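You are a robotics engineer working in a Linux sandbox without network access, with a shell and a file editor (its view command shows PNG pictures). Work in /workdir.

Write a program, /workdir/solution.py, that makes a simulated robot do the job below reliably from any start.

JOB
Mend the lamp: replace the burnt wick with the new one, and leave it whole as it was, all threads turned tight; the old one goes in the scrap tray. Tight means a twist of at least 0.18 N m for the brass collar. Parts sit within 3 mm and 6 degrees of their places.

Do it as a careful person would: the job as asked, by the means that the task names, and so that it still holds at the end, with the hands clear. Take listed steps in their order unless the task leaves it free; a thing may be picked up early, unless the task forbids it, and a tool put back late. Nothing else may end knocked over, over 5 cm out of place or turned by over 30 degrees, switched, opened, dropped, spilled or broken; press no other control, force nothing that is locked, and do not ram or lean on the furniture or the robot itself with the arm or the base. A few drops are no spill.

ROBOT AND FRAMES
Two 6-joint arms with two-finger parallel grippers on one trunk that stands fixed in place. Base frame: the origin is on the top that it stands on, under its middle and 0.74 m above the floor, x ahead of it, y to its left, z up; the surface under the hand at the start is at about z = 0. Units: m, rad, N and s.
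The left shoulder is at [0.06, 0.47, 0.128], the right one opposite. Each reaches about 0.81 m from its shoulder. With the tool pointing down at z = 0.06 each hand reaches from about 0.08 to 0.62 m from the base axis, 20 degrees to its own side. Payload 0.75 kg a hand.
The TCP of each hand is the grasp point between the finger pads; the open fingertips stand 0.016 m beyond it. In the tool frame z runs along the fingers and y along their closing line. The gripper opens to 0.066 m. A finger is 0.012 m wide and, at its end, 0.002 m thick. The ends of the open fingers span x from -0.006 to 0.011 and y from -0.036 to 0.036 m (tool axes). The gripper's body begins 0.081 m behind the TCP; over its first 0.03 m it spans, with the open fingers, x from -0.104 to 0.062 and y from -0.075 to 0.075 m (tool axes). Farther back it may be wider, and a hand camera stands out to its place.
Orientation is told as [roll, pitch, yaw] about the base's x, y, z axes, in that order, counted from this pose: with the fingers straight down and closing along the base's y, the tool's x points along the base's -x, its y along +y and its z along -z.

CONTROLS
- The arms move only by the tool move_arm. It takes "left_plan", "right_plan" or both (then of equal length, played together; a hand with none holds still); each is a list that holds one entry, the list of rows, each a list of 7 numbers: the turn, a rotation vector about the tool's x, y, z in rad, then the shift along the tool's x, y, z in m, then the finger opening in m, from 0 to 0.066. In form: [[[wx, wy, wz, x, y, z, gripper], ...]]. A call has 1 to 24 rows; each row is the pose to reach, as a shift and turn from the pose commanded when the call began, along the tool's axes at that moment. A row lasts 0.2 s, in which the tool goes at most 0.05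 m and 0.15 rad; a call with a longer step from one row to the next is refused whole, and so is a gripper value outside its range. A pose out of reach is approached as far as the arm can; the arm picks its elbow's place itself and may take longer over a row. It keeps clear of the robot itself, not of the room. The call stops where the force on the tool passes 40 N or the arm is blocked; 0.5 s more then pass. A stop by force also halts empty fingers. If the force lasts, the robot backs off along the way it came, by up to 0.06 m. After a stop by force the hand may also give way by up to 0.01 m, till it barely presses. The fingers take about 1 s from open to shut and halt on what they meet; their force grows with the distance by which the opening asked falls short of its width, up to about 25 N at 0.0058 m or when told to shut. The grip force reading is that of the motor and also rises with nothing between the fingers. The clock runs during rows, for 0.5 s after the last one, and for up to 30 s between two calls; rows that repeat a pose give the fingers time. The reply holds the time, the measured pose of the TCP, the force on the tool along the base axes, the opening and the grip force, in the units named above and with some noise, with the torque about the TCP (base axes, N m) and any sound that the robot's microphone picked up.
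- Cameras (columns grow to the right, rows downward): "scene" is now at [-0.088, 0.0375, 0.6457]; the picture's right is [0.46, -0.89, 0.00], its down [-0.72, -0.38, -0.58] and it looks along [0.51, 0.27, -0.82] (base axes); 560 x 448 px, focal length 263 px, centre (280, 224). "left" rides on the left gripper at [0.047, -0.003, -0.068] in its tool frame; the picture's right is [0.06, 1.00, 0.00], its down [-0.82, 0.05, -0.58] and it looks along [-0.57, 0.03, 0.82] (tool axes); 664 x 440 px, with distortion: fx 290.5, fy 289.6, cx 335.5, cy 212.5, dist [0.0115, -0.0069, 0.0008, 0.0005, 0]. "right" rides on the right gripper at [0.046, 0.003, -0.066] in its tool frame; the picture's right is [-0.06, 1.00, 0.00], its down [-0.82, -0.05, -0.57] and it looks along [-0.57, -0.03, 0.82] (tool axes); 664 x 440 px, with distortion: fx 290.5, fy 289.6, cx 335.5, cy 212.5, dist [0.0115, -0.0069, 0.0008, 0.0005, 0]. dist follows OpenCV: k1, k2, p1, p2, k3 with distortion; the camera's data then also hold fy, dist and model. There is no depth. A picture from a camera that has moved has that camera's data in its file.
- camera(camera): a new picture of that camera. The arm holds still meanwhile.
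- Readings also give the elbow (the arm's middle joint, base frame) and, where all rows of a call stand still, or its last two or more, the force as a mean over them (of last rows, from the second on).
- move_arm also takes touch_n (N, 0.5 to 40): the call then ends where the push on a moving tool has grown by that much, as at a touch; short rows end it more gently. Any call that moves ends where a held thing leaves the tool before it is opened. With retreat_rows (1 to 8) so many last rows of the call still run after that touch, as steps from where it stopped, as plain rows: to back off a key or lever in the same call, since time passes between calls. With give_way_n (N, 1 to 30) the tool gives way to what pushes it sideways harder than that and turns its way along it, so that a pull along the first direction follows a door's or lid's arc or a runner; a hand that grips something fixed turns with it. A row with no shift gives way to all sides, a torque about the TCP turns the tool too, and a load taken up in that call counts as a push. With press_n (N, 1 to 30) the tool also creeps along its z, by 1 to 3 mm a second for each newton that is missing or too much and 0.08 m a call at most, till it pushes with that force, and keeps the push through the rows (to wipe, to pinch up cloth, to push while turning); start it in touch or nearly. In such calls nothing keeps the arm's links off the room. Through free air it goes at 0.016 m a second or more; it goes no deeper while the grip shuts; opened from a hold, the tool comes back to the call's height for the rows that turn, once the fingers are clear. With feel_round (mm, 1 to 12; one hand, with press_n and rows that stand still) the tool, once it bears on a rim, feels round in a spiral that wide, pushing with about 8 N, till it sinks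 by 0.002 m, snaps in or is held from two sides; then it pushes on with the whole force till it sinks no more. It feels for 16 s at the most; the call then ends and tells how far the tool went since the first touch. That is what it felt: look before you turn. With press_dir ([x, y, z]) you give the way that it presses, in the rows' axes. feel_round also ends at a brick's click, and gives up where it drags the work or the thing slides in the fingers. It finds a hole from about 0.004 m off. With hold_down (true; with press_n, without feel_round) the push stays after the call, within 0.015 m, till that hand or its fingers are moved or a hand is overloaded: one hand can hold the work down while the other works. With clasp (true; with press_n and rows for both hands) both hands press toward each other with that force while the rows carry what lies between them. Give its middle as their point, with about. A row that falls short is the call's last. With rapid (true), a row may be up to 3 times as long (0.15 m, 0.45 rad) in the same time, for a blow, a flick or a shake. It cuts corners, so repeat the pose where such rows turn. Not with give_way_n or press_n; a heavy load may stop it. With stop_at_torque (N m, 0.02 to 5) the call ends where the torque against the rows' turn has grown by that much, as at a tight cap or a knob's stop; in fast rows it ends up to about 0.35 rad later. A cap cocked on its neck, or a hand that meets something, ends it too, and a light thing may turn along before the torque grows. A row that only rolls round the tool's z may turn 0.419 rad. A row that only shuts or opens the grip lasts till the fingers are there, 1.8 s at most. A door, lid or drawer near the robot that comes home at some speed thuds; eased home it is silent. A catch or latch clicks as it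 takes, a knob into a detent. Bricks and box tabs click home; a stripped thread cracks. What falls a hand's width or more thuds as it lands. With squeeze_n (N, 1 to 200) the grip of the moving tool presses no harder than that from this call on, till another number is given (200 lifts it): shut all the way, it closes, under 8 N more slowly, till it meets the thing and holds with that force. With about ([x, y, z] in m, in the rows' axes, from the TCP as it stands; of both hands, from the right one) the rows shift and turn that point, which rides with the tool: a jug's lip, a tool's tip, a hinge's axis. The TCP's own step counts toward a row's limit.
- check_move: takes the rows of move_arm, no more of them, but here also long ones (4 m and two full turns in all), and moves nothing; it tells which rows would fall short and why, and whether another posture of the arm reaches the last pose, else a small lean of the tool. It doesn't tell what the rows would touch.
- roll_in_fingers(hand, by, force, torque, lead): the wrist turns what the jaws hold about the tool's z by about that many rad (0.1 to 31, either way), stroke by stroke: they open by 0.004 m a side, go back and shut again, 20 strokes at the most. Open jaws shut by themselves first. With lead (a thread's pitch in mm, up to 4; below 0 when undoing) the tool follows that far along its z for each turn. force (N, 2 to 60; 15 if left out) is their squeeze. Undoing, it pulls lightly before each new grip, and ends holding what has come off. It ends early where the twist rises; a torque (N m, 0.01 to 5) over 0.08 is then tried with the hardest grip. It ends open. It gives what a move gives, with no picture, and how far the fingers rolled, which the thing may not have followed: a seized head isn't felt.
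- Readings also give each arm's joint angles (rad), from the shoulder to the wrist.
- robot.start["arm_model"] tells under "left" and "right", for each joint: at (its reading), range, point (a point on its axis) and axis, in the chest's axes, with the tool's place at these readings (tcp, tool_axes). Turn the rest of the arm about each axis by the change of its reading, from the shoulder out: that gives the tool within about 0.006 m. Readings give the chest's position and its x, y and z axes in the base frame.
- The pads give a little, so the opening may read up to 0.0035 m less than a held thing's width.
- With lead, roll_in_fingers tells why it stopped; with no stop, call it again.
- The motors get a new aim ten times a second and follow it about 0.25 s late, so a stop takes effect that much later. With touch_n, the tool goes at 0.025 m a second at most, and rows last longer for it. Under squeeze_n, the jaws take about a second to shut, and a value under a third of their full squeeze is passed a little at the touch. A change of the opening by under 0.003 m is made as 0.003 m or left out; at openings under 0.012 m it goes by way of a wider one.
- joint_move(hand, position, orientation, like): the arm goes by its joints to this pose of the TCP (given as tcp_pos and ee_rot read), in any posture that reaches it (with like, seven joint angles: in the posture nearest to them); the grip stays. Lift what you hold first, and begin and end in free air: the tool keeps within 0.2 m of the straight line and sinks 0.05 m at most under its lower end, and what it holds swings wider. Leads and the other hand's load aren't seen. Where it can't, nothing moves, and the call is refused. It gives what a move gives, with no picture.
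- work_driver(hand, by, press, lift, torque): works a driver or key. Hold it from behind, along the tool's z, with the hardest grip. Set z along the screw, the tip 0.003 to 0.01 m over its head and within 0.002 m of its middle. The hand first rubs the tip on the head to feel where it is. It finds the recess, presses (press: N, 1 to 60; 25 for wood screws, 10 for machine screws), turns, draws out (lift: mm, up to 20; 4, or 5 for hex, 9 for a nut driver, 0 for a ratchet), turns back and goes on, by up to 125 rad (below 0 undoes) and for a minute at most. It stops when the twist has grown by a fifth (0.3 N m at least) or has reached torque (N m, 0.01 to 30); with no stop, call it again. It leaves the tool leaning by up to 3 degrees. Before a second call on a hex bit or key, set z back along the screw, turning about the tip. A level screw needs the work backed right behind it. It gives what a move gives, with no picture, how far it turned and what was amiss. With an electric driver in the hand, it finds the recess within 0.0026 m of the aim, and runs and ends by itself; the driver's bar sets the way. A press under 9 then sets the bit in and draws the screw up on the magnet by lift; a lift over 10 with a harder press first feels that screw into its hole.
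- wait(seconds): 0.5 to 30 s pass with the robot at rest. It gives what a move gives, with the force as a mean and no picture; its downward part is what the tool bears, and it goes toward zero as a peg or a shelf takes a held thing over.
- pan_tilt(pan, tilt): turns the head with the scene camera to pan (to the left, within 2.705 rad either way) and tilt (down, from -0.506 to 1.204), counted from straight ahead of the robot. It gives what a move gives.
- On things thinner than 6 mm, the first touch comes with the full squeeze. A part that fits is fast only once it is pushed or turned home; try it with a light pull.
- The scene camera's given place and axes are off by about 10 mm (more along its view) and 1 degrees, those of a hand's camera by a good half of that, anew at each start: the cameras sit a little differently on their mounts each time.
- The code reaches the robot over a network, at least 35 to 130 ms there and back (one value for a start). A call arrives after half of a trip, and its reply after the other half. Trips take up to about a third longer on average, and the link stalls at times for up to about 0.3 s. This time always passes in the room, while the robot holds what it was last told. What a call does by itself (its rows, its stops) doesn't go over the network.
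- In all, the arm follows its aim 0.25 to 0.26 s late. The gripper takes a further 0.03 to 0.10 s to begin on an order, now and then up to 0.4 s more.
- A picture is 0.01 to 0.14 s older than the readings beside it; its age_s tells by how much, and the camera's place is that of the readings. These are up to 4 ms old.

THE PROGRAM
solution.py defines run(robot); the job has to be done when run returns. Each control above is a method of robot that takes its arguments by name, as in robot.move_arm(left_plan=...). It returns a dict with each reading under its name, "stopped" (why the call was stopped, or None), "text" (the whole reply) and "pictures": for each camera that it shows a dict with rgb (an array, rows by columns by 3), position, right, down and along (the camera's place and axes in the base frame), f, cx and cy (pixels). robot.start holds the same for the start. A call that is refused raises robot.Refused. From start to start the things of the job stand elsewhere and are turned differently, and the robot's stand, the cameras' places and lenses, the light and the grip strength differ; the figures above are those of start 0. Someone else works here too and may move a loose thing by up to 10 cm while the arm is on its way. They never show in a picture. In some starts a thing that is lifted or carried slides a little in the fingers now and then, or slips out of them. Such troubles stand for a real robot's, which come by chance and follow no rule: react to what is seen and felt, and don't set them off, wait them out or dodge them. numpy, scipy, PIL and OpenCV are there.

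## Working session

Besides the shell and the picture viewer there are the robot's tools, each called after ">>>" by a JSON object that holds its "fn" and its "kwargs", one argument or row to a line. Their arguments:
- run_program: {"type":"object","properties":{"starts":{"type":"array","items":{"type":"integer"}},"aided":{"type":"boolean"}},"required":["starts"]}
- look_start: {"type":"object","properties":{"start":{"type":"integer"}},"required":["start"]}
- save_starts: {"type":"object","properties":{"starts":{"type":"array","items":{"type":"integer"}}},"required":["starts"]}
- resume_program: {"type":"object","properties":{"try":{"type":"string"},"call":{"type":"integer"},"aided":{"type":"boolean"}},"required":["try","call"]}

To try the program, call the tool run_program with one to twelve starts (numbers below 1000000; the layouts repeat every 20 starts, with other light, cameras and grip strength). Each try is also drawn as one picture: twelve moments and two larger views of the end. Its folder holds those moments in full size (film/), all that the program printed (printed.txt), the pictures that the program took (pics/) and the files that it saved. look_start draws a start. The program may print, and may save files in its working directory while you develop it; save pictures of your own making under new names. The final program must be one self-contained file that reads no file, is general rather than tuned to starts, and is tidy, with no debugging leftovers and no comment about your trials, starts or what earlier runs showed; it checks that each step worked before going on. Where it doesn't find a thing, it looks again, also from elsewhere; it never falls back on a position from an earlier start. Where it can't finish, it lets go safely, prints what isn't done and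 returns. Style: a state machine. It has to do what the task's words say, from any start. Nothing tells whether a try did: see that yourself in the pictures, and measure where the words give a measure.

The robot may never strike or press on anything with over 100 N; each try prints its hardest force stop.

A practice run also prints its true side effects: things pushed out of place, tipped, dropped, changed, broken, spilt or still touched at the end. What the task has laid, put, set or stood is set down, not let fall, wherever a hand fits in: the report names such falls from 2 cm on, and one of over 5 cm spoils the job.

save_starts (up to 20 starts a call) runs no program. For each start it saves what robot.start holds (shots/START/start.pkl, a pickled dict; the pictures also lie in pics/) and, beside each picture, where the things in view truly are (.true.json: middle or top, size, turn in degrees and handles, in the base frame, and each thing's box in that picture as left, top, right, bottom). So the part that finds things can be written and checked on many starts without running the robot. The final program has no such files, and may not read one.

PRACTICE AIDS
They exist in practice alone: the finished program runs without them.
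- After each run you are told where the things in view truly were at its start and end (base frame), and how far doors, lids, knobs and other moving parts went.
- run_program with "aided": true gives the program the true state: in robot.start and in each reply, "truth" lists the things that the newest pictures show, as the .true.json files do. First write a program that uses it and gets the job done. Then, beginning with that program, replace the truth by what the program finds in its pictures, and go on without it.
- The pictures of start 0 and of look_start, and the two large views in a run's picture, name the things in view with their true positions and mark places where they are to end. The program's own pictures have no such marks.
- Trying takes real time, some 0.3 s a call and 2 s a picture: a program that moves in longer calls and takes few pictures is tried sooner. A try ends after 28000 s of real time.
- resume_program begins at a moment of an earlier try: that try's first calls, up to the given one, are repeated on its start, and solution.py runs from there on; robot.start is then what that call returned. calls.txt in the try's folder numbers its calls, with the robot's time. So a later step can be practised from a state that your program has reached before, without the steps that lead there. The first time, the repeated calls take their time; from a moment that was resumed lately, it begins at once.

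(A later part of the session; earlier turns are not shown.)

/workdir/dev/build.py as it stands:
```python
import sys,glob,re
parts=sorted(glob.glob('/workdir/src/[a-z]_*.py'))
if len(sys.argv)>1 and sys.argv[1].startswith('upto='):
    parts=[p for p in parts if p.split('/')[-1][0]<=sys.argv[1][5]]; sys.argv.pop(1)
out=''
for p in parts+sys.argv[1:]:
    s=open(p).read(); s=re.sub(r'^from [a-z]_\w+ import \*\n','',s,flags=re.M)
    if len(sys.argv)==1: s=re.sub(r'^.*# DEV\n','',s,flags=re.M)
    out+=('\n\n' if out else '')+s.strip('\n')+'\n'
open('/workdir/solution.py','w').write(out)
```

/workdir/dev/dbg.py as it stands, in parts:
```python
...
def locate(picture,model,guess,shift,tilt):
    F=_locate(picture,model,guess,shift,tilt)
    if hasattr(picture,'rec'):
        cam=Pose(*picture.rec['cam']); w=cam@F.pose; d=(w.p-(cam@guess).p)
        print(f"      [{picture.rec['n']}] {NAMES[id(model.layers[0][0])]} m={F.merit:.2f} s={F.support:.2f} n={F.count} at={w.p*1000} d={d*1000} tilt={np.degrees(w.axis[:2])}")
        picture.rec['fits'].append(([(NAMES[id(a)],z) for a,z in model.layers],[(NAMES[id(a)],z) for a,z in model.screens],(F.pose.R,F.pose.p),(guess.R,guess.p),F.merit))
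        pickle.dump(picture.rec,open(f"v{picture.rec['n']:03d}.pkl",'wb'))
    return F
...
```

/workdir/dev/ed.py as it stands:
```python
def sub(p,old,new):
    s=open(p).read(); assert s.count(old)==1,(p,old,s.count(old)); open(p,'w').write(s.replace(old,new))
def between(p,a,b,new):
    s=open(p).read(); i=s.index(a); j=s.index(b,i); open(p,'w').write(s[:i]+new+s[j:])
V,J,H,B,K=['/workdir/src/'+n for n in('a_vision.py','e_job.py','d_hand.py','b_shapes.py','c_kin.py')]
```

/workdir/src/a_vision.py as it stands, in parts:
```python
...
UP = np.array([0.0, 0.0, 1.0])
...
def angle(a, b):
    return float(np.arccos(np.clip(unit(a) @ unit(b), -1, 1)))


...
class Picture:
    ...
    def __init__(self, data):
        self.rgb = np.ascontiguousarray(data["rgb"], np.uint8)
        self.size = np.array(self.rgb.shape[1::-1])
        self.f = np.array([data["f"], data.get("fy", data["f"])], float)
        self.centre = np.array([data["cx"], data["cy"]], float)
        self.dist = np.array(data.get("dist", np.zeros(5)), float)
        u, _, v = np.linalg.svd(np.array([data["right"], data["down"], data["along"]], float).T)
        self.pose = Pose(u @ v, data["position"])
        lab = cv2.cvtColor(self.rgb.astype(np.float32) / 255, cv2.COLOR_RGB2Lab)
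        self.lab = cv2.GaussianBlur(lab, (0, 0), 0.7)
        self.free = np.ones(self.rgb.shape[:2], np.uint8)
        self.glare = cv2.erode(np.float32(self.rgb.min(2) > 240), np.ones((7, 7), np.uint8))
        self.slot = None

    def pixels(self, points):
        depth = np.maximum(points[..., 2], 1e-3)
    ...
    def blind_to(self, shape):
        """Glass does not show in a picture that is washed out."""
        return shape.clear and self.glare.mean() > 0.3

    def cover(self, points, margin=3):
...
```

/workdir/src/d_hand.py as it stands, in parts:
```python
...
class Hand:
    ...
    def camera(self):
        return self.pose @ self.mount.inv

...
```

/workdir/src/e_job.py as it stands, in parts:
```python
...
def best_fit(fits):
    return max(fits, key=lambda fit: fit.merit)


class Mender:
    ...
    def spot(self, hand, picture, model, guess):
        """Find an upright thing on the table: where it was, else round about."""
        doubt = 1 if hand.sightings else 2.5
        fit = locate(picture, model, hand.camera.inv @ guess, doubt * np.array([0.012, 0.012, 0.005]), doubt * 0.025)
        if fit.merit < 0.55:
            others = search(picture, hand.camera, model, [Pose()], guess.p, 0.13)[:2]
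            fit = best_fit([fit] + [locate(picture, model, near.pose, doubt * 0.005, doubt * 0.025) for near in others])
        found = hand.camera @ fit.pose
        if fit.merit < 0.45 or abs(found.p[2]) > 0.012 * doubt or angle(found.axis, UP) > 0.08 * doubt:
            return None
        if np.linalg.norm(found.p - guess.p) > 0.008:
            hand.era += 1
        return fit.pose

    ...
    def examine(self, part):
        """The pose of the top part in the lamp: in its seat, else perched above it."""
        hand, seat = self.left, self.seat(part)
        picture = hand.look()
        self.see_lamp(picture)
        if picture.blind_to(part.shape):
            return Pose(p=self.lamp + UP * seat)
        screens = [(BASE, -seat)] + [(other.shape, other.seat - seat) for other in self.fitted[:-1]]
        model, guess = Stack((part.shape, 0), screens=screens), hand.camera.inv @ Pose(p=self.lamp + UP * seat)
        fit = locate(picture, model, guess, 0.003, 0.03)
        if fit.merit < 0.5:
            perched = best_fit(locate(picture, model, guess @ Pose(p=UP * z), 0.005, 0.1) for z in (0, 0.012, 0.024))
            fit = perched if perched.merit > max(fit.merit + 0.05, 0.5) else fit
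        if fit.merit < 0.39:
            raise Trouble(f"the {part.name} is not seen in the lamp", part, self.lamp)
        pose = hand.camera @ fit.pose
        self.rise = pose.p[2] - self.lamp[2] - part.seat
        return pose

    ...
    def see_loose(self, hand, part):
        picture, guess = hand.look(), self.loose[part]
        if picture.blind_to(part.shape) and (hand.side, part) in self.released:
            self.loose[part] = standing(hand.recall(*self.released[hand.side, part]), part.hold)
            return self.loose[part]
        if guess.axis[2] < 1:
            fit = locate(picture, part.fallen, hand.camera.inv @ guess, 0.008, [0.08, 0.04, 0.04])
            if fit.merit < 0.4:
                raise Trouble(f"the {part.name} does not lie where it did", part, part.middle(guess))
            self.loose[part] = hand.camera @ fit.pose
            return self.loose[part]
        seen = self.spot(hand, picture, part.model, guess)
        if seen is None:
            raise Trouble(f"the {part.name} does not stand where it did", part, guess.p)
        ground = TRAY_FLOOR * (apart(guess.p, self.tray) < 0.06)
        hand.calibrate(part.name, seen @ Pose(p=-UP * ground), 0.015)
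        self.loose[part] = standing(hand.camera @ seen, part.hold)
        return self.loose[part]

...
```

```bash
cd /workdir/dev && cat > /tmp/e1.py <<'EOF'
from ed import *
sub(V, '''        self.glare = cv2.erode(np.float32(self.rgb.min(2) > 240), np.ones((7, 7), np.uint8))
''', '''        self.glare = cv2.erode(np.float32(self.rgb.min(2) > 240), np.ones((7, 7), np.uint8))
        self.washed_out = self.glare.mean() > 0.3
        self.leeway = 0.08 * self.washed_out  # by how much true fits may fall short in merit
''')
sub(V, '''        return shape.clear and self.glare.mean() > 0.3
''', '''        return shape.clear and self.washed_out
''')
sub(J, '''        if fit.merit < 0.45 or abs(found.p[2]) > 0.012 * doubt or angle(found.axis, UP) > 0.08 * doubt:
''', '''        if fit.merit < 0.45 - picture.leeway or abs(found.p[2]) > 0.012 * doubt or angle(found.axis, UP) > 0.08 * doubt:
''')
sub(J, '''        if fit.merit < 0.39:
''', '''        if fit.merit < 0.39 - picture.leeway / 2:
''')
sub(J, '''            fit = locate(picture, part.fallen, hand.camera.inv @ guess, 0.008, [0.08, 0.04, 0.04])
            if fit.merit < 0.4:
''', '''            fit = locate(picture, part.fallen, hand.camera.inv @ guess, 0.008, [0.08, 0.04, 0.04])
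            if fit.merit < 0.45:
                wider = locate(picture, part.fallen, hand.camera.inv @ guess, 0.016, [0.1, 0.06, 0.06])
                fit = best_fit([fit, wider])
            if fit.merit < 0.35:
''')
EOF
PYTHONPATH=. python3 /tmp/e1.py; cd /workdir; awk 'length>120' src/*.py; python3 dev/build.py dev/dbg.py; cat dev/dbg.py | head -120; cat dev/sum.sh dev/log.sh
```

```text
import pickle,sys,traceback,builtins
def print(*a):
    with open('log.txt','a') as f: builtins.print(*a,file=f)
    if not str(a[0]).startswith((' ','STATE')): builtins.print(*a)
np.set_printoptions(suppress=True,linewidth=200,precision=1,floatmode='fixed')
SHORT={'oil lamp base':'BASE','brass collar':'COL','flame cone':'CONE','glass chimney':'CHIM','new wick':'NEW','burnt wick':'OLD','scrap tray':'TRAY'}
class Spy:
    def __init__(s,r,n=0): s._r=r; s.start=r.start; s.Refused=r.Refused; s.n=n; s.views=0; s.truth={}; s.job=None; s.last=None; s.changes=''
    def __getattr__(s,name):
        if name.startswith('__'): raise AttributeError(name)
        def call(**kw):
            s.n+=1; r=getattr(s._r,name)(**kw); t=r.get('time',getattr(s,'_t',0) if '_t' in s.__dict__ else 0); s.dt=t-s.__dict__.get('_t',0); s._t=t
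            t=[l for l in r['text'].split('\n') if l.strip() and not l.startswith(('left_','right_','chest','head','left joints','right joints','time','taken'))]
            t=[l for l in t if not l.startswith(('stopped','stops so far'))]
            if t and name!='camera': print('   TEXT',s.n,t)
            ch=[]
            for x in r.get('truth',[]) or []:
                if x['name'] in SHORT and 'centre' in x:
                    v=(tuple(int(round(c*1000)) for c in x['centre'][:2]),int(round(x['foot_top_z'][0]*1000)),int(x['yaw']),int(x['tilt']))
                    if s.truth.get(x['name'])!=v: ch.append('%s%s z%d y%d t%d'%(SHORT[x['name']],*v))
                    s.truth[x['name']]=v
            s.changes=' | '.join(ch)
            if name=='camera' and ch: print('      TRUE',s.changes)
            return r
        return call
_send=Hand.send
def send(h,commands,**o):
    try: return _send(h,commands,**o)
    finally:
        who=[f.name for f in traceback.extract_stack()[:-1] if f.name not in('run','<module>','follow','move','send','_run_code','_run_module_as_main','run_path','_run_module_code','wrapped')][-2:]
        print(f"  {h.robot.n} {h.side[0]} {'.'.join(who)} n={len(commands)} p={h.pose.p*1000} ax={np.degrees(h.pose.axis[:2])} s={h.spin:.2f} gap={h.gap*1000:.1f} b={h.bearing:.1f} tz={h.torque[2]:.2f} {(h.reply['stopped'] or '')[:60]} {o or ''}",('| '+h.robot.changes) if h.robot.changes else '')
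Hand.send=send
_look=Hand.look
def look(h):
    pic=_look(h); r=h.robot; r.last=h
    pic.rec=dict(rgb=pic.rgb,free=np.packbits(pic.free),f=pic.f,centre=pic.centre,dist=pic.dist,cam=(h.camera.R,h.camera.p),mount=(h.mount.R,h.mount.p),gap=h.gap,fits=[],tag=str(r.n),n=r.n)
    return pic
Hand.look=look
NAMES={id(v):k for k,v in globals().items() if isinstance(v,Turned)}; NAMES.update({id(p.fallen.layers[0][0]):NAMES[id(p.shape)]+"_" for p in [BURNT]+WHOLE})
_locate=locate
def locate(picture,model,guess,shift,tilt):
    F=_locate(picture,model,guess,shift,tilt)
    if hasattr(picture,'rec'):
        cam=Pose(*picture.rec['cam']); w=cam@F.pose; d=(w.p-(cam@guess).p)
        print(f"      [{picture.rec['n']}] {NAMES[id(model.layers[0][0])]} m={F.merit:.2f} s={F.support:.2f} n={F.count} at={w.p*1000} d={d*1000} tilt={np.degrees(w.axis[:2])}")
        picture.rec['fits'].append(([(NAMES[id(a)],z) for a,z in model.layers],[(NAMES[id(a)],z) for a,z in model.screens],(F.pose.R,F.pose.p),(guess.R,guess.p),F.merit))
        pickle.dump(picture.rec,open(f"v{picture.rec['n']:03d}.pkl",'wb'))
    return F
class P(pickle.Pickler):
    def persistent_id(s,o):
        if isinstance(o,Spy): return 'robot'
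        if isinstance(o,Part): return [k for k,v in globals().items() if v is o][0]
    def reducer_override(s,o):
        if isinstance(o,(Pose,Hand,Chain,Picture,Mender)): return dict,(dict(CLS=type(o).__name__,**{k:v for k,v in o.__dict__.items()}),)
        return NotImplemented
def revive(o):
    if isinstance(o,dict) and 'CLS' in o:
        x=object.__new__(globals()[o['CLS']]); x.__dict__.update({k:revive(v) for k,v in o.items() if k!='CLS'}); return x
    if isinstance(o,dict): return {k:revive(v) for k,v in o.items()}
    if isinstance(o,(list,tuple)): return type(o)(revive(v) for v in o)
    return o
def save(job): P(open(f'job{job.robot.n:03d}.pkl','wb')).dump(job)
def restore(robot,path):
    class U(pickle.Unpickler):
        def persistent_load(s,k): return robot if k=='robot' else globals()[k]
    job=revive(U(open(path,'rb')).load()); job.hands=(job.left,job.right); job.steps=0; return job
def begin(robot):
    if RESUME:
        spy=Spy(robot,int(RESUME[-7:-4])); return restore(spy,'/workdir/runs/'+RESUME)
    return Mender(Spy(robot))

_refine=refine
def refine(picture,model,pose,guess,pivot,shift,tilt,*a):
    F=_refine(picture,model,pose,guess,pivot,shift,tilt,*a)
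    if sys._getframe(1).f_code.co_name=='measure_grip':
        cam=Pose(*picture.rec['cam']); w=cam@F.pose
        print(f"      [{picture.rec['n']}] kept s={F.support:.2f} at={w.p*1000} d={(w.p-(cam@guess).p)*1000} tilt={np.degrees(w.axis[:2])}")
    return F
_find_red=find_red
def find_red(picture,*a):
    r=_find_red(picture,*a); print('      RED',None if r is None else r*1000); return r
def run(robot):
    job=begin(robot); state=job.decide
    while state:
        try:
            if state.__name__!='decide': print('STATE',state.__name__,'call',job.robot.n); save(job)
            state=state()
        except (Trouble,robot.Refused) as trouble:
            print('TROUBLE',job.robot.n,trouble); save(job)
            state=job.recover(trouble)
RESUME=None

def LOG(h,surprise,heading,moved,n):
    pickle.dump((h.robot.n,h.side,h.angles,surprise,heading,moved,n,h.doubt.copy(),h.force,h.radius(h.pose.p),h.pose.p[2],h.robot.dt),open('arm.pkl','ab'))
#!/bin/bash
# sum.sh runprefix : states, troubles, slides
for d in /workdir/runs/$1_*; do echo "== $(basename $d)"; python3 - $d <<'PY'
import sys,re
L=open(sys.argv[1]+'/log.txt').read().split('\n')
print(' '.join((l.split()[1]+l.split()[-1]) if l.startswith('STATE') else '['+l+']' for l in L if l.startswith(('STATE','TROUBLE','Trouble','Not'))))
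prev={}
for l in L:
    m=re.match(r'\s+(\d+) ([lr]) (\S+) n=\d+ p=\[(.*?)\].*gap=([\d.]+)',l)
    if not m: continue
    n,side,who,p,gap=m.groups(); z=float(p.split()[2]); gap=float(gap)
    if 'shut' in who.split('.')[-1] or 'open' in who: prev={}
    for name,x,y,zz,t in re.findall(r'(\w+)\((-?\d+), (-?\d+)\) z(-?\d+) y-?\d+ t(\d+)',l):
        if name in('BASE','TRAY'): continue
        w={'CHIM':36,'CONE':34,'COL':54,'NEW':14,'OLD':14}[name]
        if abs(gap-w)<2.5 and abs(int(x)-float(p.split()[0]))<30 and abs(int(y)-float(p.split()[1]))<30:
            h=z-int(zz); nom={'CHIM':110,'CONE':32,'COL':20,'NEW':52,'OLD':52}[name]
            if name in('CHIM','CONE') and abs(h-nom)>45: continue
            if abs(h-prev.get(name,nom))>7: print('   slide',n,who,name,round(prev.get(name,nom)),'->',round(h),'tilt',t)
            prev[name]=h
PY
done
#!/bin/bash
# log.sh run from to : compact lines between call numbers
python3 - "$@" <<'PY'
import sys,re
lo,hi=int(sys.argv[2]),int(sys.argv[3]); n=0; w=int(sys.argv[4]) if len(sys.argv)>4 else 170
for l in open(f'/workdir/runs/{sys.argv[1]}/log.txt'):
    m=re.match(r'\s+\[?(\d+)\]? ',l)
    if m: n=int(m.group(1))
    if lo<=n<=hi: print(re.sub(r'\{.*\}','',re.sub(r' +',' ',l.rstrip())).replace('[ ','[')[:w])
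PY
```

>>> {"fn": "run_program", "kwargs": {
  "starts": [104],
  "aided": true
}}

```text
start 104: the program ran to its end; ended at 1765 s after 876 calls; force stops 1, the hardest at 40 N; side effects: none; picture: runs/048_start104/film.png
truly, at the start (base frame, m): new wick middle [0.049, -0.126, 0.034], turned 144.0 degrees; flame cone middle [0.295, 0.05, 0.124], turned -90.0 degrees; glass chimney middle [0.295, 0.05, 0.174], turned -90.0 degrees; brass collar middle [0.295, 0.05, 0.105], turned -90.0 degrees; burnt wick middle [0.295, 0.05, 0.106], turned -90.0 degrees; lamp scrap top [0.255, 0.36, 0.004], turned -90.0 degrees; oil lamp base middle [0.295, 0.05, 0.05], turned -90.0 degrees; scrap tray middle [0.255, 0.36, 0.011], turned -90.0 degrees; wick holder middle [0.235, -0.25, 0.017], turned -90.0 degrees; leaflet middle [0.583, 0.171, 0.133], turned -88.0 degrees
truly, at the end (base frame, m): flame cone middle [0.296, 0.051, 0.124], turned -83.0 degrees; glass chimney middle [0.059, 0.126, 0.028], turned 19.0 degrees; brass collar middle [0.296, 0.051, 0.105], turned 0.0 degrees; burnt wick middle [0.256, 0.362, 0.038], turned -59.0 degrees; lamp scrap top [0.255, 0.36, 0.004], turned -90.0 degrees; scrap tray middle [0.255, 0.36, 0.011], turned -90.0 degrees; wick holder middle [0.235, -0.25, 0.017], turned -90.0 degrees
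TROUBLE 281 the left arm stopped: stopped in row 1 (left hand): the force on the tool passed its limit at 40 N (the readings are from after the stop); the commanded pose is now the measured one
TROUBLE 492 the glass chimney slipped out of the fingers
TROUBLE 563 the hand does not come to rest over the glass chimney
TROUBLE 640 the glass chimney does not lie where it did
TROUBLE 653 the glass chimney does not lie where it did
TROUBLE 733 the glass chimney does not lie where it did
TROUBLE 798 the glass chimney does not lie where it did
TROUBLE 870 the glass chimney does not lie where it did
Not done: the glass chimney has not been fitted
```

```bash
cd /workdir; dev/sum.sh 048; dev/log.sh 048_start104 270 290 200; dev/log.sh 048_start104 470 570 170
```

```text
== 048_start104
survey0 lift_off3 park15 lift_off31 park41 unscrew56 park117 lift_off131 scrap144 pick_up165 pass_on179 pick_up195 fit207 pick_up241 fit251 [TROUBLE 281 the left arm stopped: stopped in row 1 (left hand): the force on the tool passed its limit at 40 N (the readings are from after the stop); the commanded pose is now the measured one] retreat281 fit282 tighten336 put_back388 pick_up434 fit447 pick_up479 fit491 [TROUBLE 492 the glass chimney slipped out of the fingers] retreat492 seek492 pick_up547 [TROUBLE 563 the hand does not come to rest over the glass chimney] retreat563 seek564 pick_up637 [TROUBLE 640 the glass chimney does not lie where it did] retreat640 seek641 pick_up650 [TROUBLE 653 the glass chimney does not lie where it did] retreat653 seek654 pick_up730 [TROUBLE 733 the glass chimney does not lie where it did] retreat733 seek734 pick_up795 [TROUBLE 798 the glass chimney does not lie where it did] retreat798 seek799 pick_up867 [TROUBLE 870 the glass chimney does not lie where it did] give_up870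 [Not done: the glass chimney has not been fitted]
 270 l fit.lower n=1 p=[300.4 58.4 147.6] ax=[-0.2 0.3] s=2.60 gap=52.5 b=-1.9 tz=0.00 | COL(296, 54) z128 y14 t0
 271 l fit.lower n=1 p=[300.0 58.9 143.9] ax=[-0.2 0.3] s=2.60 gap=52.5 b=-2.0 tz=0.02 | COL(296, 54) z124 y14 t0
 272 l fit.lower n=1 p=[300.3 58.5 141.3] ax=[-0.2 0.4] s=2.60 gap=52.5 b=-0.7 tz=0.00 | NEW(294, 54) z72 y-176 t0 | COL(296, 54) z122 y14 t0
 273 l fit.lower n=1 p=[300.0 58.5 138.3] ax=[-0.2 0.3] s=2.60 gap=52.5 b=-1.0 tz=-0.03 | NEW(294, 54) z72 y-177 t1 | COL(296, 54) z119 y14 t0
 274 l fit.lower n=1 p=[300.1 58.2 136.3] ax=[-0.2 0.3] s=2.60 gap=52.5 b=-1.6 tz=0.01 | COL(296, 54) z117 y14 t0
 275 l fit.lower n=1 p=[300.2 58.6 132.7] ax=[-0.2 0.3] s=2.60 gap=52.5 b=-1.0 tz=0.00 | COL(296, 54) z113 y14 t0
 276 l fit.lower n=1 p=[300.0 58.5 130.0] ax=[-0.2 0.3] s=2.60 gap=52.5 b=-1.4 tz=0.01 | NEW(294, 54) z72 y-177 t0 | COL(296, 54) z111 y14 t0
 277 l fit.lower n=1 p=[299.9 58.3 126.7] ax=[-0.3 0.3] s=2.60 gap=52.5 b=-1.1 tz=-0.03 | NEW(294, 54) z72 y-177 t1 | COL(296, 54) z107 y14 t0
 278 l fit.lower n=1 p=[299.8 58.1 124.5] ax=[-0.3 0.3] s=2.60 gap=52.5 b=-1.2 tz=0.00 | NEW(294, 54) z72 y-178 t0 | COL(295, 54) z105 y14 t0
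 279 l fit.lower n=1 p=[299.8 58.1 121.1] ax=[-0.3 0.3] s=2.60 gap=52.5 b=-1.0 tz=-0.02 | COL(295, 54) z102 y14 t0
 280 l fit.lower n=1 p=[299.8 57.9 118.4] ax=[-0.3 0.2] s=2.60 gap=52.5 b=0.8 tz=-0.01 | COL(295, 53) z99 y14 t0
 281 l fit.lower n=1 p=[297.8 57.3 116.4] ax=[-0.4 0.2] s=2.60 gap=52.8 b=-4.2 tz=0.01 stopped in row 1 (left hand): the force on the tool passed i | NEW(294, 53) z72 y-178 t0 | COL(293, 53) z97 y15 t
TROUBLE 281 the left arm stopped: stopped in row 1 (left hand): the force on the tool passed its limit at 40 N (the readings are from after the stop); the commanded pose is now the measured one
STATE retreat call 281
 282 l retreat.back_off n=6 p=[298.8 56.9 182.0] ax=[-0.1 -0.5] s=2.60 gap=52.5 b=-8.8 tz=0.03 | NEW(294, 54) z72 y168 t0 | COL(294, 53) z162 y14 t1 | BASE(293, 55) z0 y-91 t0
STATE fit call 282
 283 l fit.travel n=1 p=[299.9 60.2 196.0] ax=[-0.1 0.1] s=2.60 gap=52.5 b=-1.3 tz=-0.01 | COL(295, 56) z177 y14 t0
 [284] kept s=0.41 at=[300.0 62.4 178.2] d=[0.2 0.5 0.2] tilt=[-1.2 -0.8]
 [284] COLLAR m=0.61 s=0.61 n=676 at=[300.0 62.6 178.1] d=[0.1 0.7 0.1] tilt=[-0.4 0.2]
 [284] COLLAR m=0.32 s=0.35 n=623 at=[299.9 65.7 172.2] d=[0.1 3.9 5.2] tilt=[-0.2 0.4]
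 [284] COLLAR m=0.20 s=0.20 n=517 at=[299.9 61.7 155.8] d=[-0.0 -0.2 -0.2] tilt=[-0.6 0.7]
 [284] COLLAR m=0.16 s=0.21 n=521 at=[299.7 67.4 149.3] d=[-0.1 5.6 4.3] tilt=[-0.6 1.8]
 [284] BASE m=0.68 s=0.68 n=128 at=[299.1 61.6 -1.5] d=[-0.8 1.1 -0.7] tilt=[0.7 -0.0]
 285 l fit.line_up n=7 p=[300.6 58.9 163.6] ax=[-0.5 -0.0] s=2.61 gap=52.5 b=-2.2 tz=-0.01 | COL(296, 55) z144 y15 t0
 TRUE COL(296, 55) z143 y15 t0
 [286] kept s=0.58 at=[300.6 61.4 145.7] d=[-0.0 0.0 0.0] tilt=[0.1 0.3]
 [286] COLLAR m=0.58 s=0.58 n=678 at=[300.5 61.4 145.6] d=[-0.0 0.0 0.0] tilt=[0.1 0.3]
 [286] COLLAR m=0.51 s=0.58 n=678 at=[300.5 61.4 145.6] d=[-0.0 0.0 11.0] tilt=[0.1 0.3]
 [286] COLLAR m=0.19 s=0.19 n=520 at=[300.6 60.7 123.0] d=[0.1 -0.7 -0.6] tilt=[-0.1 0.3]
 [286] COLLAR m=0.17 s=0.18 n=494 at=[300.1 62.1 113.4] d=[-0.4 0.7 0.8] tilt=[0.0 -1.3]
 [286] BASE m=0.68 s=0.68 n=129 at=[299.3 62.2 -0.7] d=[-1.0 0.1 0.6] tilt=[0.7 0.1]
 287 l fit.line_up n=4 p=[300.4 58.5 149.1] ax=[-0.3 0.3] s=2.60 gap=52.5 b=-1.5 tz=0.03 | COL(296, 55) z129 y14 t0
 288 l fit.lower n=1 p=[301.1 59.3 146.7] ax=[-0.7 0.3] s=2.60 gap=52.5 b=-2.8 tz=-0.01 | COL(296, 55) z127 y14 t0
 289 l fit.lower n=1 p=[300.4 59.2 143.6] ax=[-0.5 0.3] s=2.60 gap=52.5 b=-4.0 tz=0.00 | NEW(294, 54) z72 y167 t0 | COL(296, 55) z124 y14 t0
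 290 l fit.lower n=1 p=[301.0 59.1 141.2] ax=[-0.4 0.5] s=2.60 gap=52.2 b=-0.1 tz=0.02 | NEW(294, 55) z72 y166 t1 | COL(296, 56) z122 y14 t0
 470 l fit.lower n=1 p=[304.3 50.3 150.7] ax=[0.3 -0.2] s=0.01 gap=33.6 b=-1.3 tz=0.01 | CONE(295, 53) z118 y-83 t1
 471 l fit.lower n=1 p=[304.7 50.6 147.9] ax=[0.3 -0.2] s=0.02 gap=33.6 b=-1.9 tz=-0.05 | CONE(295, 54) z116 y-82 t1
 472 l fit.lower n=1 p=[304.6 50.4 145.5] ax=[0.5 -0.5] s=0.01 gap=33.6 b=-2.0 tz=-0.01 | CONE(295, 54) z113 y-83 t1
 473 l fit.lower n=1 p=[305.1 50.2 142.8] ax=[0.7 -0.6] s=0.01 gap=33.6 b=-2.1 tz=-0.03 | CONE(296, 53) z110 y-83 t1
 474 l fit.lower n=1 p=[304.4 50.2 141.6] ax=[0.6 -0.5] s=0.01 gap=33.6 b=-0.0 tz=0.03 | CONE(295, 53) z108 y-82 t4
 475 l fit.lower n=1 p=[304.5 50.0 140.3] ax=[0.7 -0.6] s=0.01 gap=33.6 b=8.1 tz=-0.03 | CONE(295, 53) z106 y-82 t5
 476 l let_go.relax n=1 p=[304.5 49.9 140.3] ax=[0.7 -0.7] s=0.01 gap=33.6 b=-2.0 tz=0.02
 477 l let_go.open n=1 p=[304.6 49.9 140.3] ax=[0.8 -0.6] s=0.01 gap=49.6 b=-1.1 tz=0.00 | CONE(296, 51) z107 y-83 t0
 478 l fit.let_go n=4 p=[303.6 49.3 176.3] ax=[0.8 -0.6] s=0.01 gap=49.6 b=-7.2 tz=0.01
 [479] BASE m=0.60 s=0.60 n=129 at=[303.6 53.2 0.4] d=[1.0 -0.5 -0.2] tilt=[-0.6 0.4]
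 [479] CONE m=0.68 s=0.69 n=181 at=[303.6 52.4 108.7] d=[0.9 -1.5 1.3] tilt=[0.5 -0.4]
STATE pick_up call 479
 480 l reach_for.travel n=6 p=[303.7 193.3 175.9] ax=[-0.2 -0.1] s=0.01 gap=65.5 b=-0.3 tz=-0.01
 481 l reach_for.travel n=1 p=[300.1 193.5 163.7] ax=[0.1 0.1] s=0.02 gap=65.5 b=-1.8 tz=-0.03
 483 l reach_for.travel n=1 p=[301.9 189.0 164.9] ax=[-0.0 0.1] s=0.00 gap=65.5 b=-1.2 tz=-0.01
 485 l reach_for.settle n=1 p=[302.7 188.6 157.3] ax=[-0.1 -0.1] s=0.02 gap=65.5 b=-1.1 tz=-0.04
 487 l grasp.reach_for n=7 p=[302.6 188.9 109.1] ax=[0.3 -0.2] s=0.01 gap=65.5 b=-0.5 tz=0.02
 489 l shut.relax n=1 p=[302.8 189.2 108.9] ax=[0.3 -0.1] s=0.01 gap=65.5 b=-4.1 tz=0.02
 490 l grasp.shut n=1 p=[302.6 188.9 109.0] ax=[0.4 -0.1] s=0.01 gap=36.5 b=-2.8 tz=0.03  | CHIM(293, 192) z0 y-79 t0
 491 l pick_up n=4 p=[301.4 190.1 132.7] ax=[0.3 0.1] s=0.01 gap=36.5 b=-9.7 tz=0.04 | CHIM(292, 192) z24 y-79 t0
STATE fit call 491
 492 l fit.travel n=9 p=[300.8 191.2 219.9] ax=[0.4 -0.0] s=0.01 gap=0.0 b=-4.5 tz=0.02 stopped in row 5 (left hand): the held thing left the tool; | CHIM(291, 192) z0 y-
TROUBLE 492 the glass chimney slipped out of the fingers
STATE retreat call 492
STATE seek call 492
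 493 l recognise.travel n=3 p=[291.0 203.7 273.9] ax=[0.7 -0.6] s=0.02 gap=66.1 b=-7.7 tz=0.00
 495 l stand_aside.travel n=12 p=[240.0 458.6 281.5] ax=[-0.2 -0.2] s=0.01 gap=66.1 b=-1.5 tz=0.05
 496 l stand_aside.travel n=1 p=[240.1 460.5 280.0] ax=[0.1 -0.0] s=0.01 gap=66.1 b=-0.9 tz=-0.04
 502 l recognise.travel n=11 p=[307.6 221.0 268.3] ax=[0.1 0.1] s=0.01 gap=66.1 b=-2.0 tz=-0.01
 503 l recognise.travel n=1 p=[310.2 219.9 270.4] ax=[0.1 0.0] s=0.01 gap=66.1 b=-2.5 tz=0.01
 505 l stand_aside.travel n=11 p=[240.9 460.8 281.7] ax=[-0.0 -0.2] s=0.00 gap=66.1 b=-2.8 tz=0.05
 506 l stand_aside.travel n=1 p=[240.1 459.9 280.2] ax=[0.1 0.0] s=0.02 gap=66.1 b=-1.4 tz=0.00
 507 r recognise.travel n=10 p=[226.9 -229.6 269.0] ax=[0.1 0.1] s=-0.00 gap=65.8 b=-2.0 tz=0.04
 508 r recognise.travel n=1 p=[227.3 -231.2 271.1] ax=[0.1 0.0] s=0.01 gap=65.8 b=-8.1 tz=-0.02
 [509] CHIMNEY_ m=0.46 s=0.46 n=119 at=[255.7 -215.9 31.7] d=[0.0 0.0 -0.0] tilt=[-56.5 1.2]
 [509] CHIMNEY_ m=0.42 s=0.42 n=164 at=[389.4 -244.4 46.7] d=[0.1 1.3 -0.1] tilt=[-56.5 1.5]
 [509] CHIMNEY_ m=0.46 s=0.46 n=115 at=[255.2 -216.5 34.2] d=[0.3 0.2 -1.8] tilt=[-56.5 1.2]
 [509] CHIMNEY_ m=0.39 s=0.39 n=172 at=[390.4 -261.5 38.4] d=[0.1 0.8 -0.1] tilt=[-56.5 1.6]
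 510 r recognise.travel n=4 p=[309.0 -254.1 164.9] ax=[-0.2 -0.2] s=-0.00 gap=65.8 b=-1.3 tz=-0.01
 511 r recognise.travel n=1 p=[312.5 -252.0 165.9] ax=[0.2 -0.1] s=0.01 gap=65.8 b=-1.2 tz=-0.04
 [512] CHIMNEY_ m=0.30 s=0.30 n=238 at=[256.2 -215.1 35.6] d=[-0.0 0.1 -0.2] tilt=[56.7 -1.3]
 [512] CHIMNEY_ m=0.30 s=0.30 n=231 at=[255.2 -213.0 28.5] d=[0.0 0.1 0.1] tilt=[56.7 -1.3]
 [512] CHIMNEY_ m=0.21 s=0.24 n=131 at=[269.7 -326.8 39.1] d=[-9.3 0.4 2.9] tilt=[1.6 56.8]
 [512] CHIMNEY_ m=0.13 s=0.13 n=150 at=[207.1 -210.9 38.4] d=[-0.3 -0.5 1.1] tilt=[56.2 -8.5]
 513 r recognise.travel n=5 p=[182.1 -229.0 168.3] ax=[-0.2 -0.2] s=-0.01 gap=65.8 b=-2.1 tz=0.06
 514 r recognise.travel n=1 p=[182.5 -227.8 166.0] ax=[0.3 0.1] s=0.00 gap=65.8 b=0.6 tz=0.00
 [515] CHIMNEY_ m=0.23 s=0.23 n=135 at=[139.3 -303.5 35.8] d=[-0.2 0.7 0.3] tilt=[33.7 45.2]
 [515] CHIMNEY_ m=0.19 s=0.20 n=135 at=[135.1 -309.8 45.1] d=[-0.7 -1.4 3.6] tilt=[32.9 46.1]
 [515] CHIMNEY_ m=0.18 s=0.19 n=138 at=[173.3 -196.2 38.2] d=[-0.0 -2.5 0.9] tilt=[-2.7 -56.6]
 [515] CHIMNEY_ m=0.19 s=0.22 n=146 at=[218.0 -210.6 34.4] d=[-1.5 -3.0 -3.8] tilt=[-35.9 -44.6]
 516 r recognise.travel n=4 p=[113.8 -309.4 271.8] ax=[0.4 0.4] s=0.01 gap=65.8 b=-6.9 tz=-0.02
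 517 r recognise.travel n=1 p=[114.1 -308.8 268.7] ax=[-0.2 -0.4] s=-0.01 gap=65.8 b=-2.0 tz=0.00
 [518] CHIMNEY_ m=0.48 s=0.48 n=90 at=[224.8 -311.7 26.6] d=[-1.7 0.2 -0.9] tilt=[-2.1 -56.8]
 [518] CHIMNEY_ m=0.49 s=0.49 n=94 at=[222.6 -312.6 35.2] d=[-0.4 -0.0 0.4] tilt=[-2.1 -56.8]
 [518] CHIMNEY_ m=0.32 s=0.32 n=134 at=[332.9 -290.2 38.2] d=[-0.2 -2.2 0.5] tilt=[-56.9 -2.3]
 [518] CHIMNEY_ m=0.31 s=0.31 n=142 at=[331.7 -300.8 30.4] d=[-0.1 1.4 0.6] tilt=[-56.4 2.9]
 519 r recognise.travel n=10 p=[208.0 -386.4 162.6] ax=[-0.4 -0.0] s=-0.00 gap=65.8 b=-1.2 tz=-0.03
 520 r recognise.travel n=1 p=[207.6 -385.1 167.3] ax=[0.3 -0.0] s=0.01 gap=65.8 b=-6.8 tz=0.02
 [521] CHIMNEY_ m=0.15 s=0.16 n=120 at=[219.2 -272.6 35.1] d=[-0.3 -0.4 1.0] tilt=[-28.9 -49.0]
 [521] CHIMNEY_ m=0.15 s=0.15 n=126 at=[215.9 -278.7 43.4] d=[-0.2 -0.4 0.4] tilt=[-26.0 -50.4]
 [521] CHIMNEY_ m=0.16 s=0.17 n=160 at=[227.6 -255.6 40.2] d=[1.4 2.1 -0.4] tilt=[0.1 -56.8]
 [521] CHIMNEY_ m=0.16 s=0.16 n=155 at=[146.2 -372.1 35.7] d=[0.3 0.4 -0.3] tilt=[44.8 34.5]
 522 r recognise.travel n=14 p=[206.8 -558.9 269.4] ax=[-0.2 0.6] s=-0.01 gap=65.8 b=-3.4 tz=-0.01
 523 r recognise.travel n=1 p=[204.3 -559.2 270.3] ax=[0.1 -0.4] s=0.01 gap=65.8 b=-1.3 tz=0.03
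 [524] CHIMNEY_ m=0.52 s=0.52 n=89 at=[157.2 -630.0 44.7] d=[-1.8 0.0 0.6] tilt=[1.5 54.4]
 [524] CHIMNEY_ m=0.18 s=0.18 n=88 at=[201.0 -594.4 44.0] d=[-2.3 -0.0 0.2] tilt=[-56.5 6.4]
 [524] CHIMNEY_ m=0.14 s=0.15 n=82 at=[169.5 -625.6 43.5] d=[-3.6 0.3 0.0] tilt=[-19.9 53.1]
 [524] CHIMNEY_ m=0.09 s=0.10 n=81 at=[191.6 -613.0 37.2] d=[-2.5 -4.3 1.7] tilt=[-47.0 31.8]
 525 r recognise.travel n=6 p=[205.2 -559.5 165.5] ax=[0.1 -0.1] s=0.01 gap=65.8 b=-1.6 tz=0.02
 [526] CHIMNEY_ m=0.18 s=0.18 n=127 at=[155.9 -618.9 40.4] d=[-0.3 0.9 2.0] tilt=[2.0 56.5]
 [526] CHIMNEY_ m=0.16 s=0.18 n=142 at=[170.2 -619.5 40.1] d=[-7.8 1.0 1.4] tilt=[0.4 56.6]
 [526] CHIMNEY_ m=0.09 s=0.10 n=128 at=[184.2 -617.8 32.8] d=[-2.6 -0.8 -1.2] tilt=[-21.1 52.9]
 [526] CHIMNEY_ m=0.08 s=0.09 n=139 at=[212.2 -603.1 44.8] d=[-4.0 -0.0 -0.3] tilt=[-48.2 29.9]
 527 r recognise.travel n=6 p=[205.3 -560.1 269.6] ax=[0.1 -0.0] s=-0.01 gap=65.8 b=-1.7 tz=0.02
 529 r stand_aside.travel n=9 p=[278.4 -440.8 280.3] ax=[0.1 0.1] s=0.01 gap=65.8 b=-0.9 tz=0.00
 530 r stand_aside.travel n=1 p=[280.8 -440.0 280.6] ax=[0.1 -0.1] s=-0.00 gap=65.8 b=-1.4 tz=0.01
 531 l recognise.travel n=6 p=[370.4 531.1 267.8] ax=[-0.0 0.3] s=0.01 gap=66.1 b=-1.3 tz=-0.01
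 532 l recognise.travel n=1 p=[369.0 532.5 270.0] ax=[-0.4 0.2] s=0.02 gap=66.1 b=-8.9 tz=-0.04
 534 l recognise.travel n=7 p=[349.9 348.0 271.2] ax=[0.2 -0.2] s=0.00 gap=66.1 b=-0.1 tz=-0.01
 535 l recognise.travel n=1 p=[351.0 348.4 270.5] ax=[0.3 0.1] s=0.01 gap=66.1 b=-1.7 tz=0.02
 537 l recognise.travel n=8 p=[201.0 190.0 268.0] ax=[-0.3 0.3] s=0.01 gap=66.1 b=-0.9 tz=-0.02
 538 l recognise.travel n=1 p=[204.7 187.8 270.2] ax=[0.3 0.0] s=0.01 gap=66.1 b=-2.9 tz=-0.02
 [539] CHIMNEY_ m=0.42 s=0.42 n=62 at=[21.5 -1.2 46.1] d=[0.2 0.5 0.5] tilt=[56.6 6.7]
 [539] CHIMNEY_ m=0.41 s=0.41 n=62 at=[8.3 -28.0 32.2] d=[-0.3 -0.3 -0.4] tilt=[47.7 31.3]
 [539] CHIMNEY_ m=0.39 s=0.39 n=56 at=[124.7 40.2 27.2] d=[1.3 -0.5 -0.4] tilt=[-57.0 -0.2]
 [539] CHIMNEY_ m=0.39 s=0.40 n=54 at=[119.6 47.2 50.0] d=[-2.5 -0.9 2.1] tilt=[-45.3 -34.3]
 540 l recognise.travel n=5 p=[78.9 169.7 167.0] ax=[-0.0 0.2] s=0.01 gap=66.1 b=-1.0 tz=0.01
 [541] CHIMNEY_ m=0.79 s=0.79 n=72 at=[190.1 -13.5 26.4] d=[0.3 1.7 -1.5] tilt=[-56.7 7.7]
 [541] CHIMNEY_ m=0.64 s=0.64 n=73 at=[162.3 -70.7 38.0] d=[0.1 0.7 -0.5] tilt=[-55.5 13.5]
 [541] CHIMNEY_ m=0.72 s=0.72 n=53 at=[30.9 -28.0 26.0] d=[0.0 0.0 -0.1] tilt=[56.6 -8.5]
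 [541] CHIMNEY_ m=0.66 s=0.66 n=57 at=[186.8 -29.3 32.2] d=[0.4 0.9 -0.7] tilt=[-56.2 10.3]
 542 l recognise.travel n=3 p=[102.7 155.6 189.8] ax=[0.1 -0.1] s=0.02 gap=66.1 b=-2.2 tz=-0.02
 543 l recognise.travel n=1 p=[102.7 156.0 190.1] ax=[0.1 0.0] s=0.01 gap=66.1 b=-5.1 tz=0.00
 [544] CHIMNEY_ m=0.60 s=0.71 n=34 at=[186.1 -36.1 27.6] d=[0.6 1.5 -1.0] tilt=[-55.3 14.7]
 [544] CHIMNEY_ m=0.58 s=0.58 n=57 at=[34.7 -12.0 35.4] d=[-0.2 -1.1 -0.6] tilt=[56.7 -1.2]
 [544] CHIMNEY_ m=0.57 s=0.57 n=57 at=[30.9 -15.2 44.8] d=[0.1 -0.0 -0.0] tilt=[56.0 -10.5]
 [544] CHIMNEY_ m=0.47 s=0.47 n=65 at=[17.7 -28.5 25.9] d=[-0.1 -0.4 -0.8] tilt=[54.8 15.5]
 545 l recognise.travel n=3 p=[58.9 176.2 167.0] ax=[0.1 -0.1] s=0.01 gap=66.1 b=-1.0 tz=0.01
 546 l recognise.travel n=1 p=[58.7 176.9 166.5] ax=[0.1 -0.1] s=0.01 gap=66.1 b=-2.2 tz=-0.01
 [547] CHIMNEY_ m=0.55 s=0.56 n=64 at=[119.6 33.3 31.8] d=[0.7 1.7 -0.4] tilt=[-57.1 1.0]
 [547] CHIMNEY_ m=0.48 s=0.50 n=65 at=[120.5 41.6 40.8] d=[-4.6 -1.3 -3.2] tilt=[-56.7 -1.7]
 [547] CHIMNEY_ m=0.45 s=0.45 n=58 at=[46.5 33.1 34.0] d=[-0.2 -0.9 -1.2] tilt=[52.5 20.6]
 [547] CHIMNEY_ m=0.41 s=0.41 n=40 at=[54.1 41.1 31.6] d=[0.2 -0.6 -0.6] tilt=[57.1 0.7]
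STATE pick_up call 547
 TEXT 548 ["left hand out of reach, approached as far as the arm can: row 12 (row 12: the arm would meet the robot's body; short by 0.011 m and 0.087 rad)"]
 548 l reach_for.travel n=24 p=[18.1 113.8 125.9] ax=[0.3 -0.1] s=-0.59 gap=66.1 b=-0.7 tz=0.01
 TEXT 549 ["left hand out of reach, approached as far as the arm can: row 1 (row 1: the arm would meet the robot's body; short by 0.001 m and 0.105 rad)"]
 549 l reach_for.travel n=3 p=[17.2 113.2 125.7] ax=[0.1 -0.1] s=-0.60 gap=66.1 b=-1.4 tz=-0.03
 TEXT 550 ["left hand out of reach, approached as far as the arm can: row 1 (row 1: the arm would meet the robot's body; short by 0.012 m and 0.122 rad)"]
 550 l reach_for.travel n=9 p=[17.1 113.0 125.8] ax=[0.0 -0.2] s=-0.60 gap=66.1 b=-1.0 tz=0.00
 [551] CHIMNEY_ m=0.47 s=0.47 n=105 at=[121.4 34.2 32.0] d=[1.8 0.9 0.2] tilt=[-57.1 0.3]
 TEXT 552 ["left hand out of reach, approached as far as the arm can: row 5 (row 5: the arm would meet the robot's body; short by 0.011 m and 0.087 rad)"]
 552 l reach_for.travel n=21 p=[17.6 112.4 126.4] ax=[0.0 -0.2] s=-0.60 gap=66.1 b=-2.3 tz=-0.01
 TEXT 553 ["left hand out of reach, approached as far as the arm can: row 1 (row 1: the arm would meet the robot's body; short by 0.011 m and 0.122 rad)"]
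 553 l reach_for.travel n=9 p=[17.6 112.3 126.4] ax=[-0.1 -0.3] s=-0.60 gap=66.1 b=-2.1 tz=0.01
 [554] CHIMNEY_ m=0.50 s=0.51 n=106 at=[121.5 32.0 29.8] d=[0.1 -2.2 -2.1] tilt=[-57.2 1.2]
 TEXT 555 ["left hand out of reach, approached as far as the arm can: row 5 (row 5: the arm would meet the robot's body; short by 0.012 m and 0.087 rad)"]
 555 l reach_for.travel n=21 p=[17.6 112.1 126.4] ax=[-0.1 -0.3] s=-0.60 gap=66.1 b=-2.6 tz=-0.03
 TEXT 556 ["left hand out of reach, approached as far as the arm can: row 1 (row 1: the arm would meet the robot's body; short by 0.012 m and 0.122 rad)"]
 556 l reach_for.travel n=9 p=[17.6 112.1 126.4] ax=[-0.1 -0.3] s=-0.60 gap=66.1 b=-1.0 tz=-0.05
 [557] CHIMNEY_ m=0.53 s=0.53 n=95 at=[123.6 30.6 26.9] d=[2.1 -1.4 -2.9] tilt=[-57.2 0.6]
 TEXT 558 ["left hand out of reach, approached as far as the arm can: row 5 (row 5: the arm would meet the robot's body; short by 0.012 m and 0.087 rad)"]
 558 l reach_for.travel n=21 p=[17.6 111.9 126.5] ax=[0.0 -0.4] s=-0.60 gap=66.1 b=-2.3 tz=-0.04
 TEXT 559 ["left hand out of reach, approached as far as the arm can: row 1 (row 1: the arm would meet the robot's body; short by 0.013 m and 0.122 rad)"]
 559 l reach_for.travel n=9 p=[17.6 111.8 126.4] ax=[0.0 -0.4] s=-0.60 gap=66.1 b=-1.5 tz=-0.04
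 [560] CHIMNEY_ m=0.54 s=0.54 n=89 at=[124.2 30.8 27.7] d=[0.6 0.2 0.7] tilt=[-57.2 0.7]
 TEXT 561 ["left hand out of reach, approached as far as the arm can: row 5 (row 5: the arm would meet the robot's body; short by 0.012 m and 0.087 rad)"]
 561 l reach_for.travel n=21 p=[17.6 111.7 126.4] ax=[0.0 -0.4] s=-0.59 gap=66.1 b=-2.7 tz=-0.03
 TEXT 562 ["left hand out of reach, approached as far as the arm can: row 1 (row 1: the arm would meet the robot's body; short by 0.012 m and 0.122 rad)"]
 562 l reach_for.travel n=9 p=[17.6 111.7 126.4] ax=[0.0 -0.4] s=-0.59 gap=66.1 b=-2.2 tz=-0.03
 [563] CHIMNEY_ m=0.54 s=0.54 n=92 at=[124.4 31.3 28.0] d=[0.2 0.5 0.3] tilt=[-57.1 -0.0]
TROUBLE 563 the hand does not come to rest over the glass chimney
STATE retreat call 563
 564 l retreat.back_off n=4 p=[19.1 113.2 163.6] ax=[-0.2 -0.1] s=-0.59 gap=66.1 b=-7.9 tz=-0.01
STATE seek call 564
 565 l recognise.travel n=9 p=[58.5 172.4 270.6] ax=[-0.1 -0.0] s=0.01 gap=66.1 b=-8.6 tz=0.01
 [566] CHIMNEY_ m=0.66 s=0.66 n=60 at=[-115.6 -48.5 35.7] d=[0.1 1.3 0.8] tilt=[57.0 -2.7]
 [566] CHIMNEY_ m=0.48 s=0.48 n=63 at=[-2.3 -88.1 30.3] d=[0.3 0.4 -0.7] tilt=[-50.4 24.1]
 [566] CHIMNEY_ m=0.50 s=0.59 n=34 at=[-61.8 42.7 27.1] d=[-0.2 -0.2 0.0] tilt=[-1.4 -56.6]
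 [566] CHIMNEY_ m=0.34 s=0.36 n=62 at=[-86.6 18.9 35.3] d=[6.9 3.3 -2.5] tilt=[33.3 -46.1]
 567 l stand_aside.travel n=20 p=[238.8 462.3 280.4] ax=[-0.4 0.0] s=0.01 gap=66.1 b=-1.5 tz=-0.02
 568 l stand_aside.travel n=1 p=[240.2 459.9 278.6] ax=[-0.0 -0.1] s=0.01 gap=66.1 b=-1.6 tz=-0.04
 569 r recognise.travel n=21 p=[-12.3 -185.7 167.8] ax=[-0.3 -0.1] s=-0.00 gap=65.8 b=-1.6 tz=0.00
 570 r recognise.travel n=1 p=[-14.3 -185.4 165.5] ax=[0.1 -0.0] s=-0.00 gap=65.8 b=-0.7 tz=0.00
```

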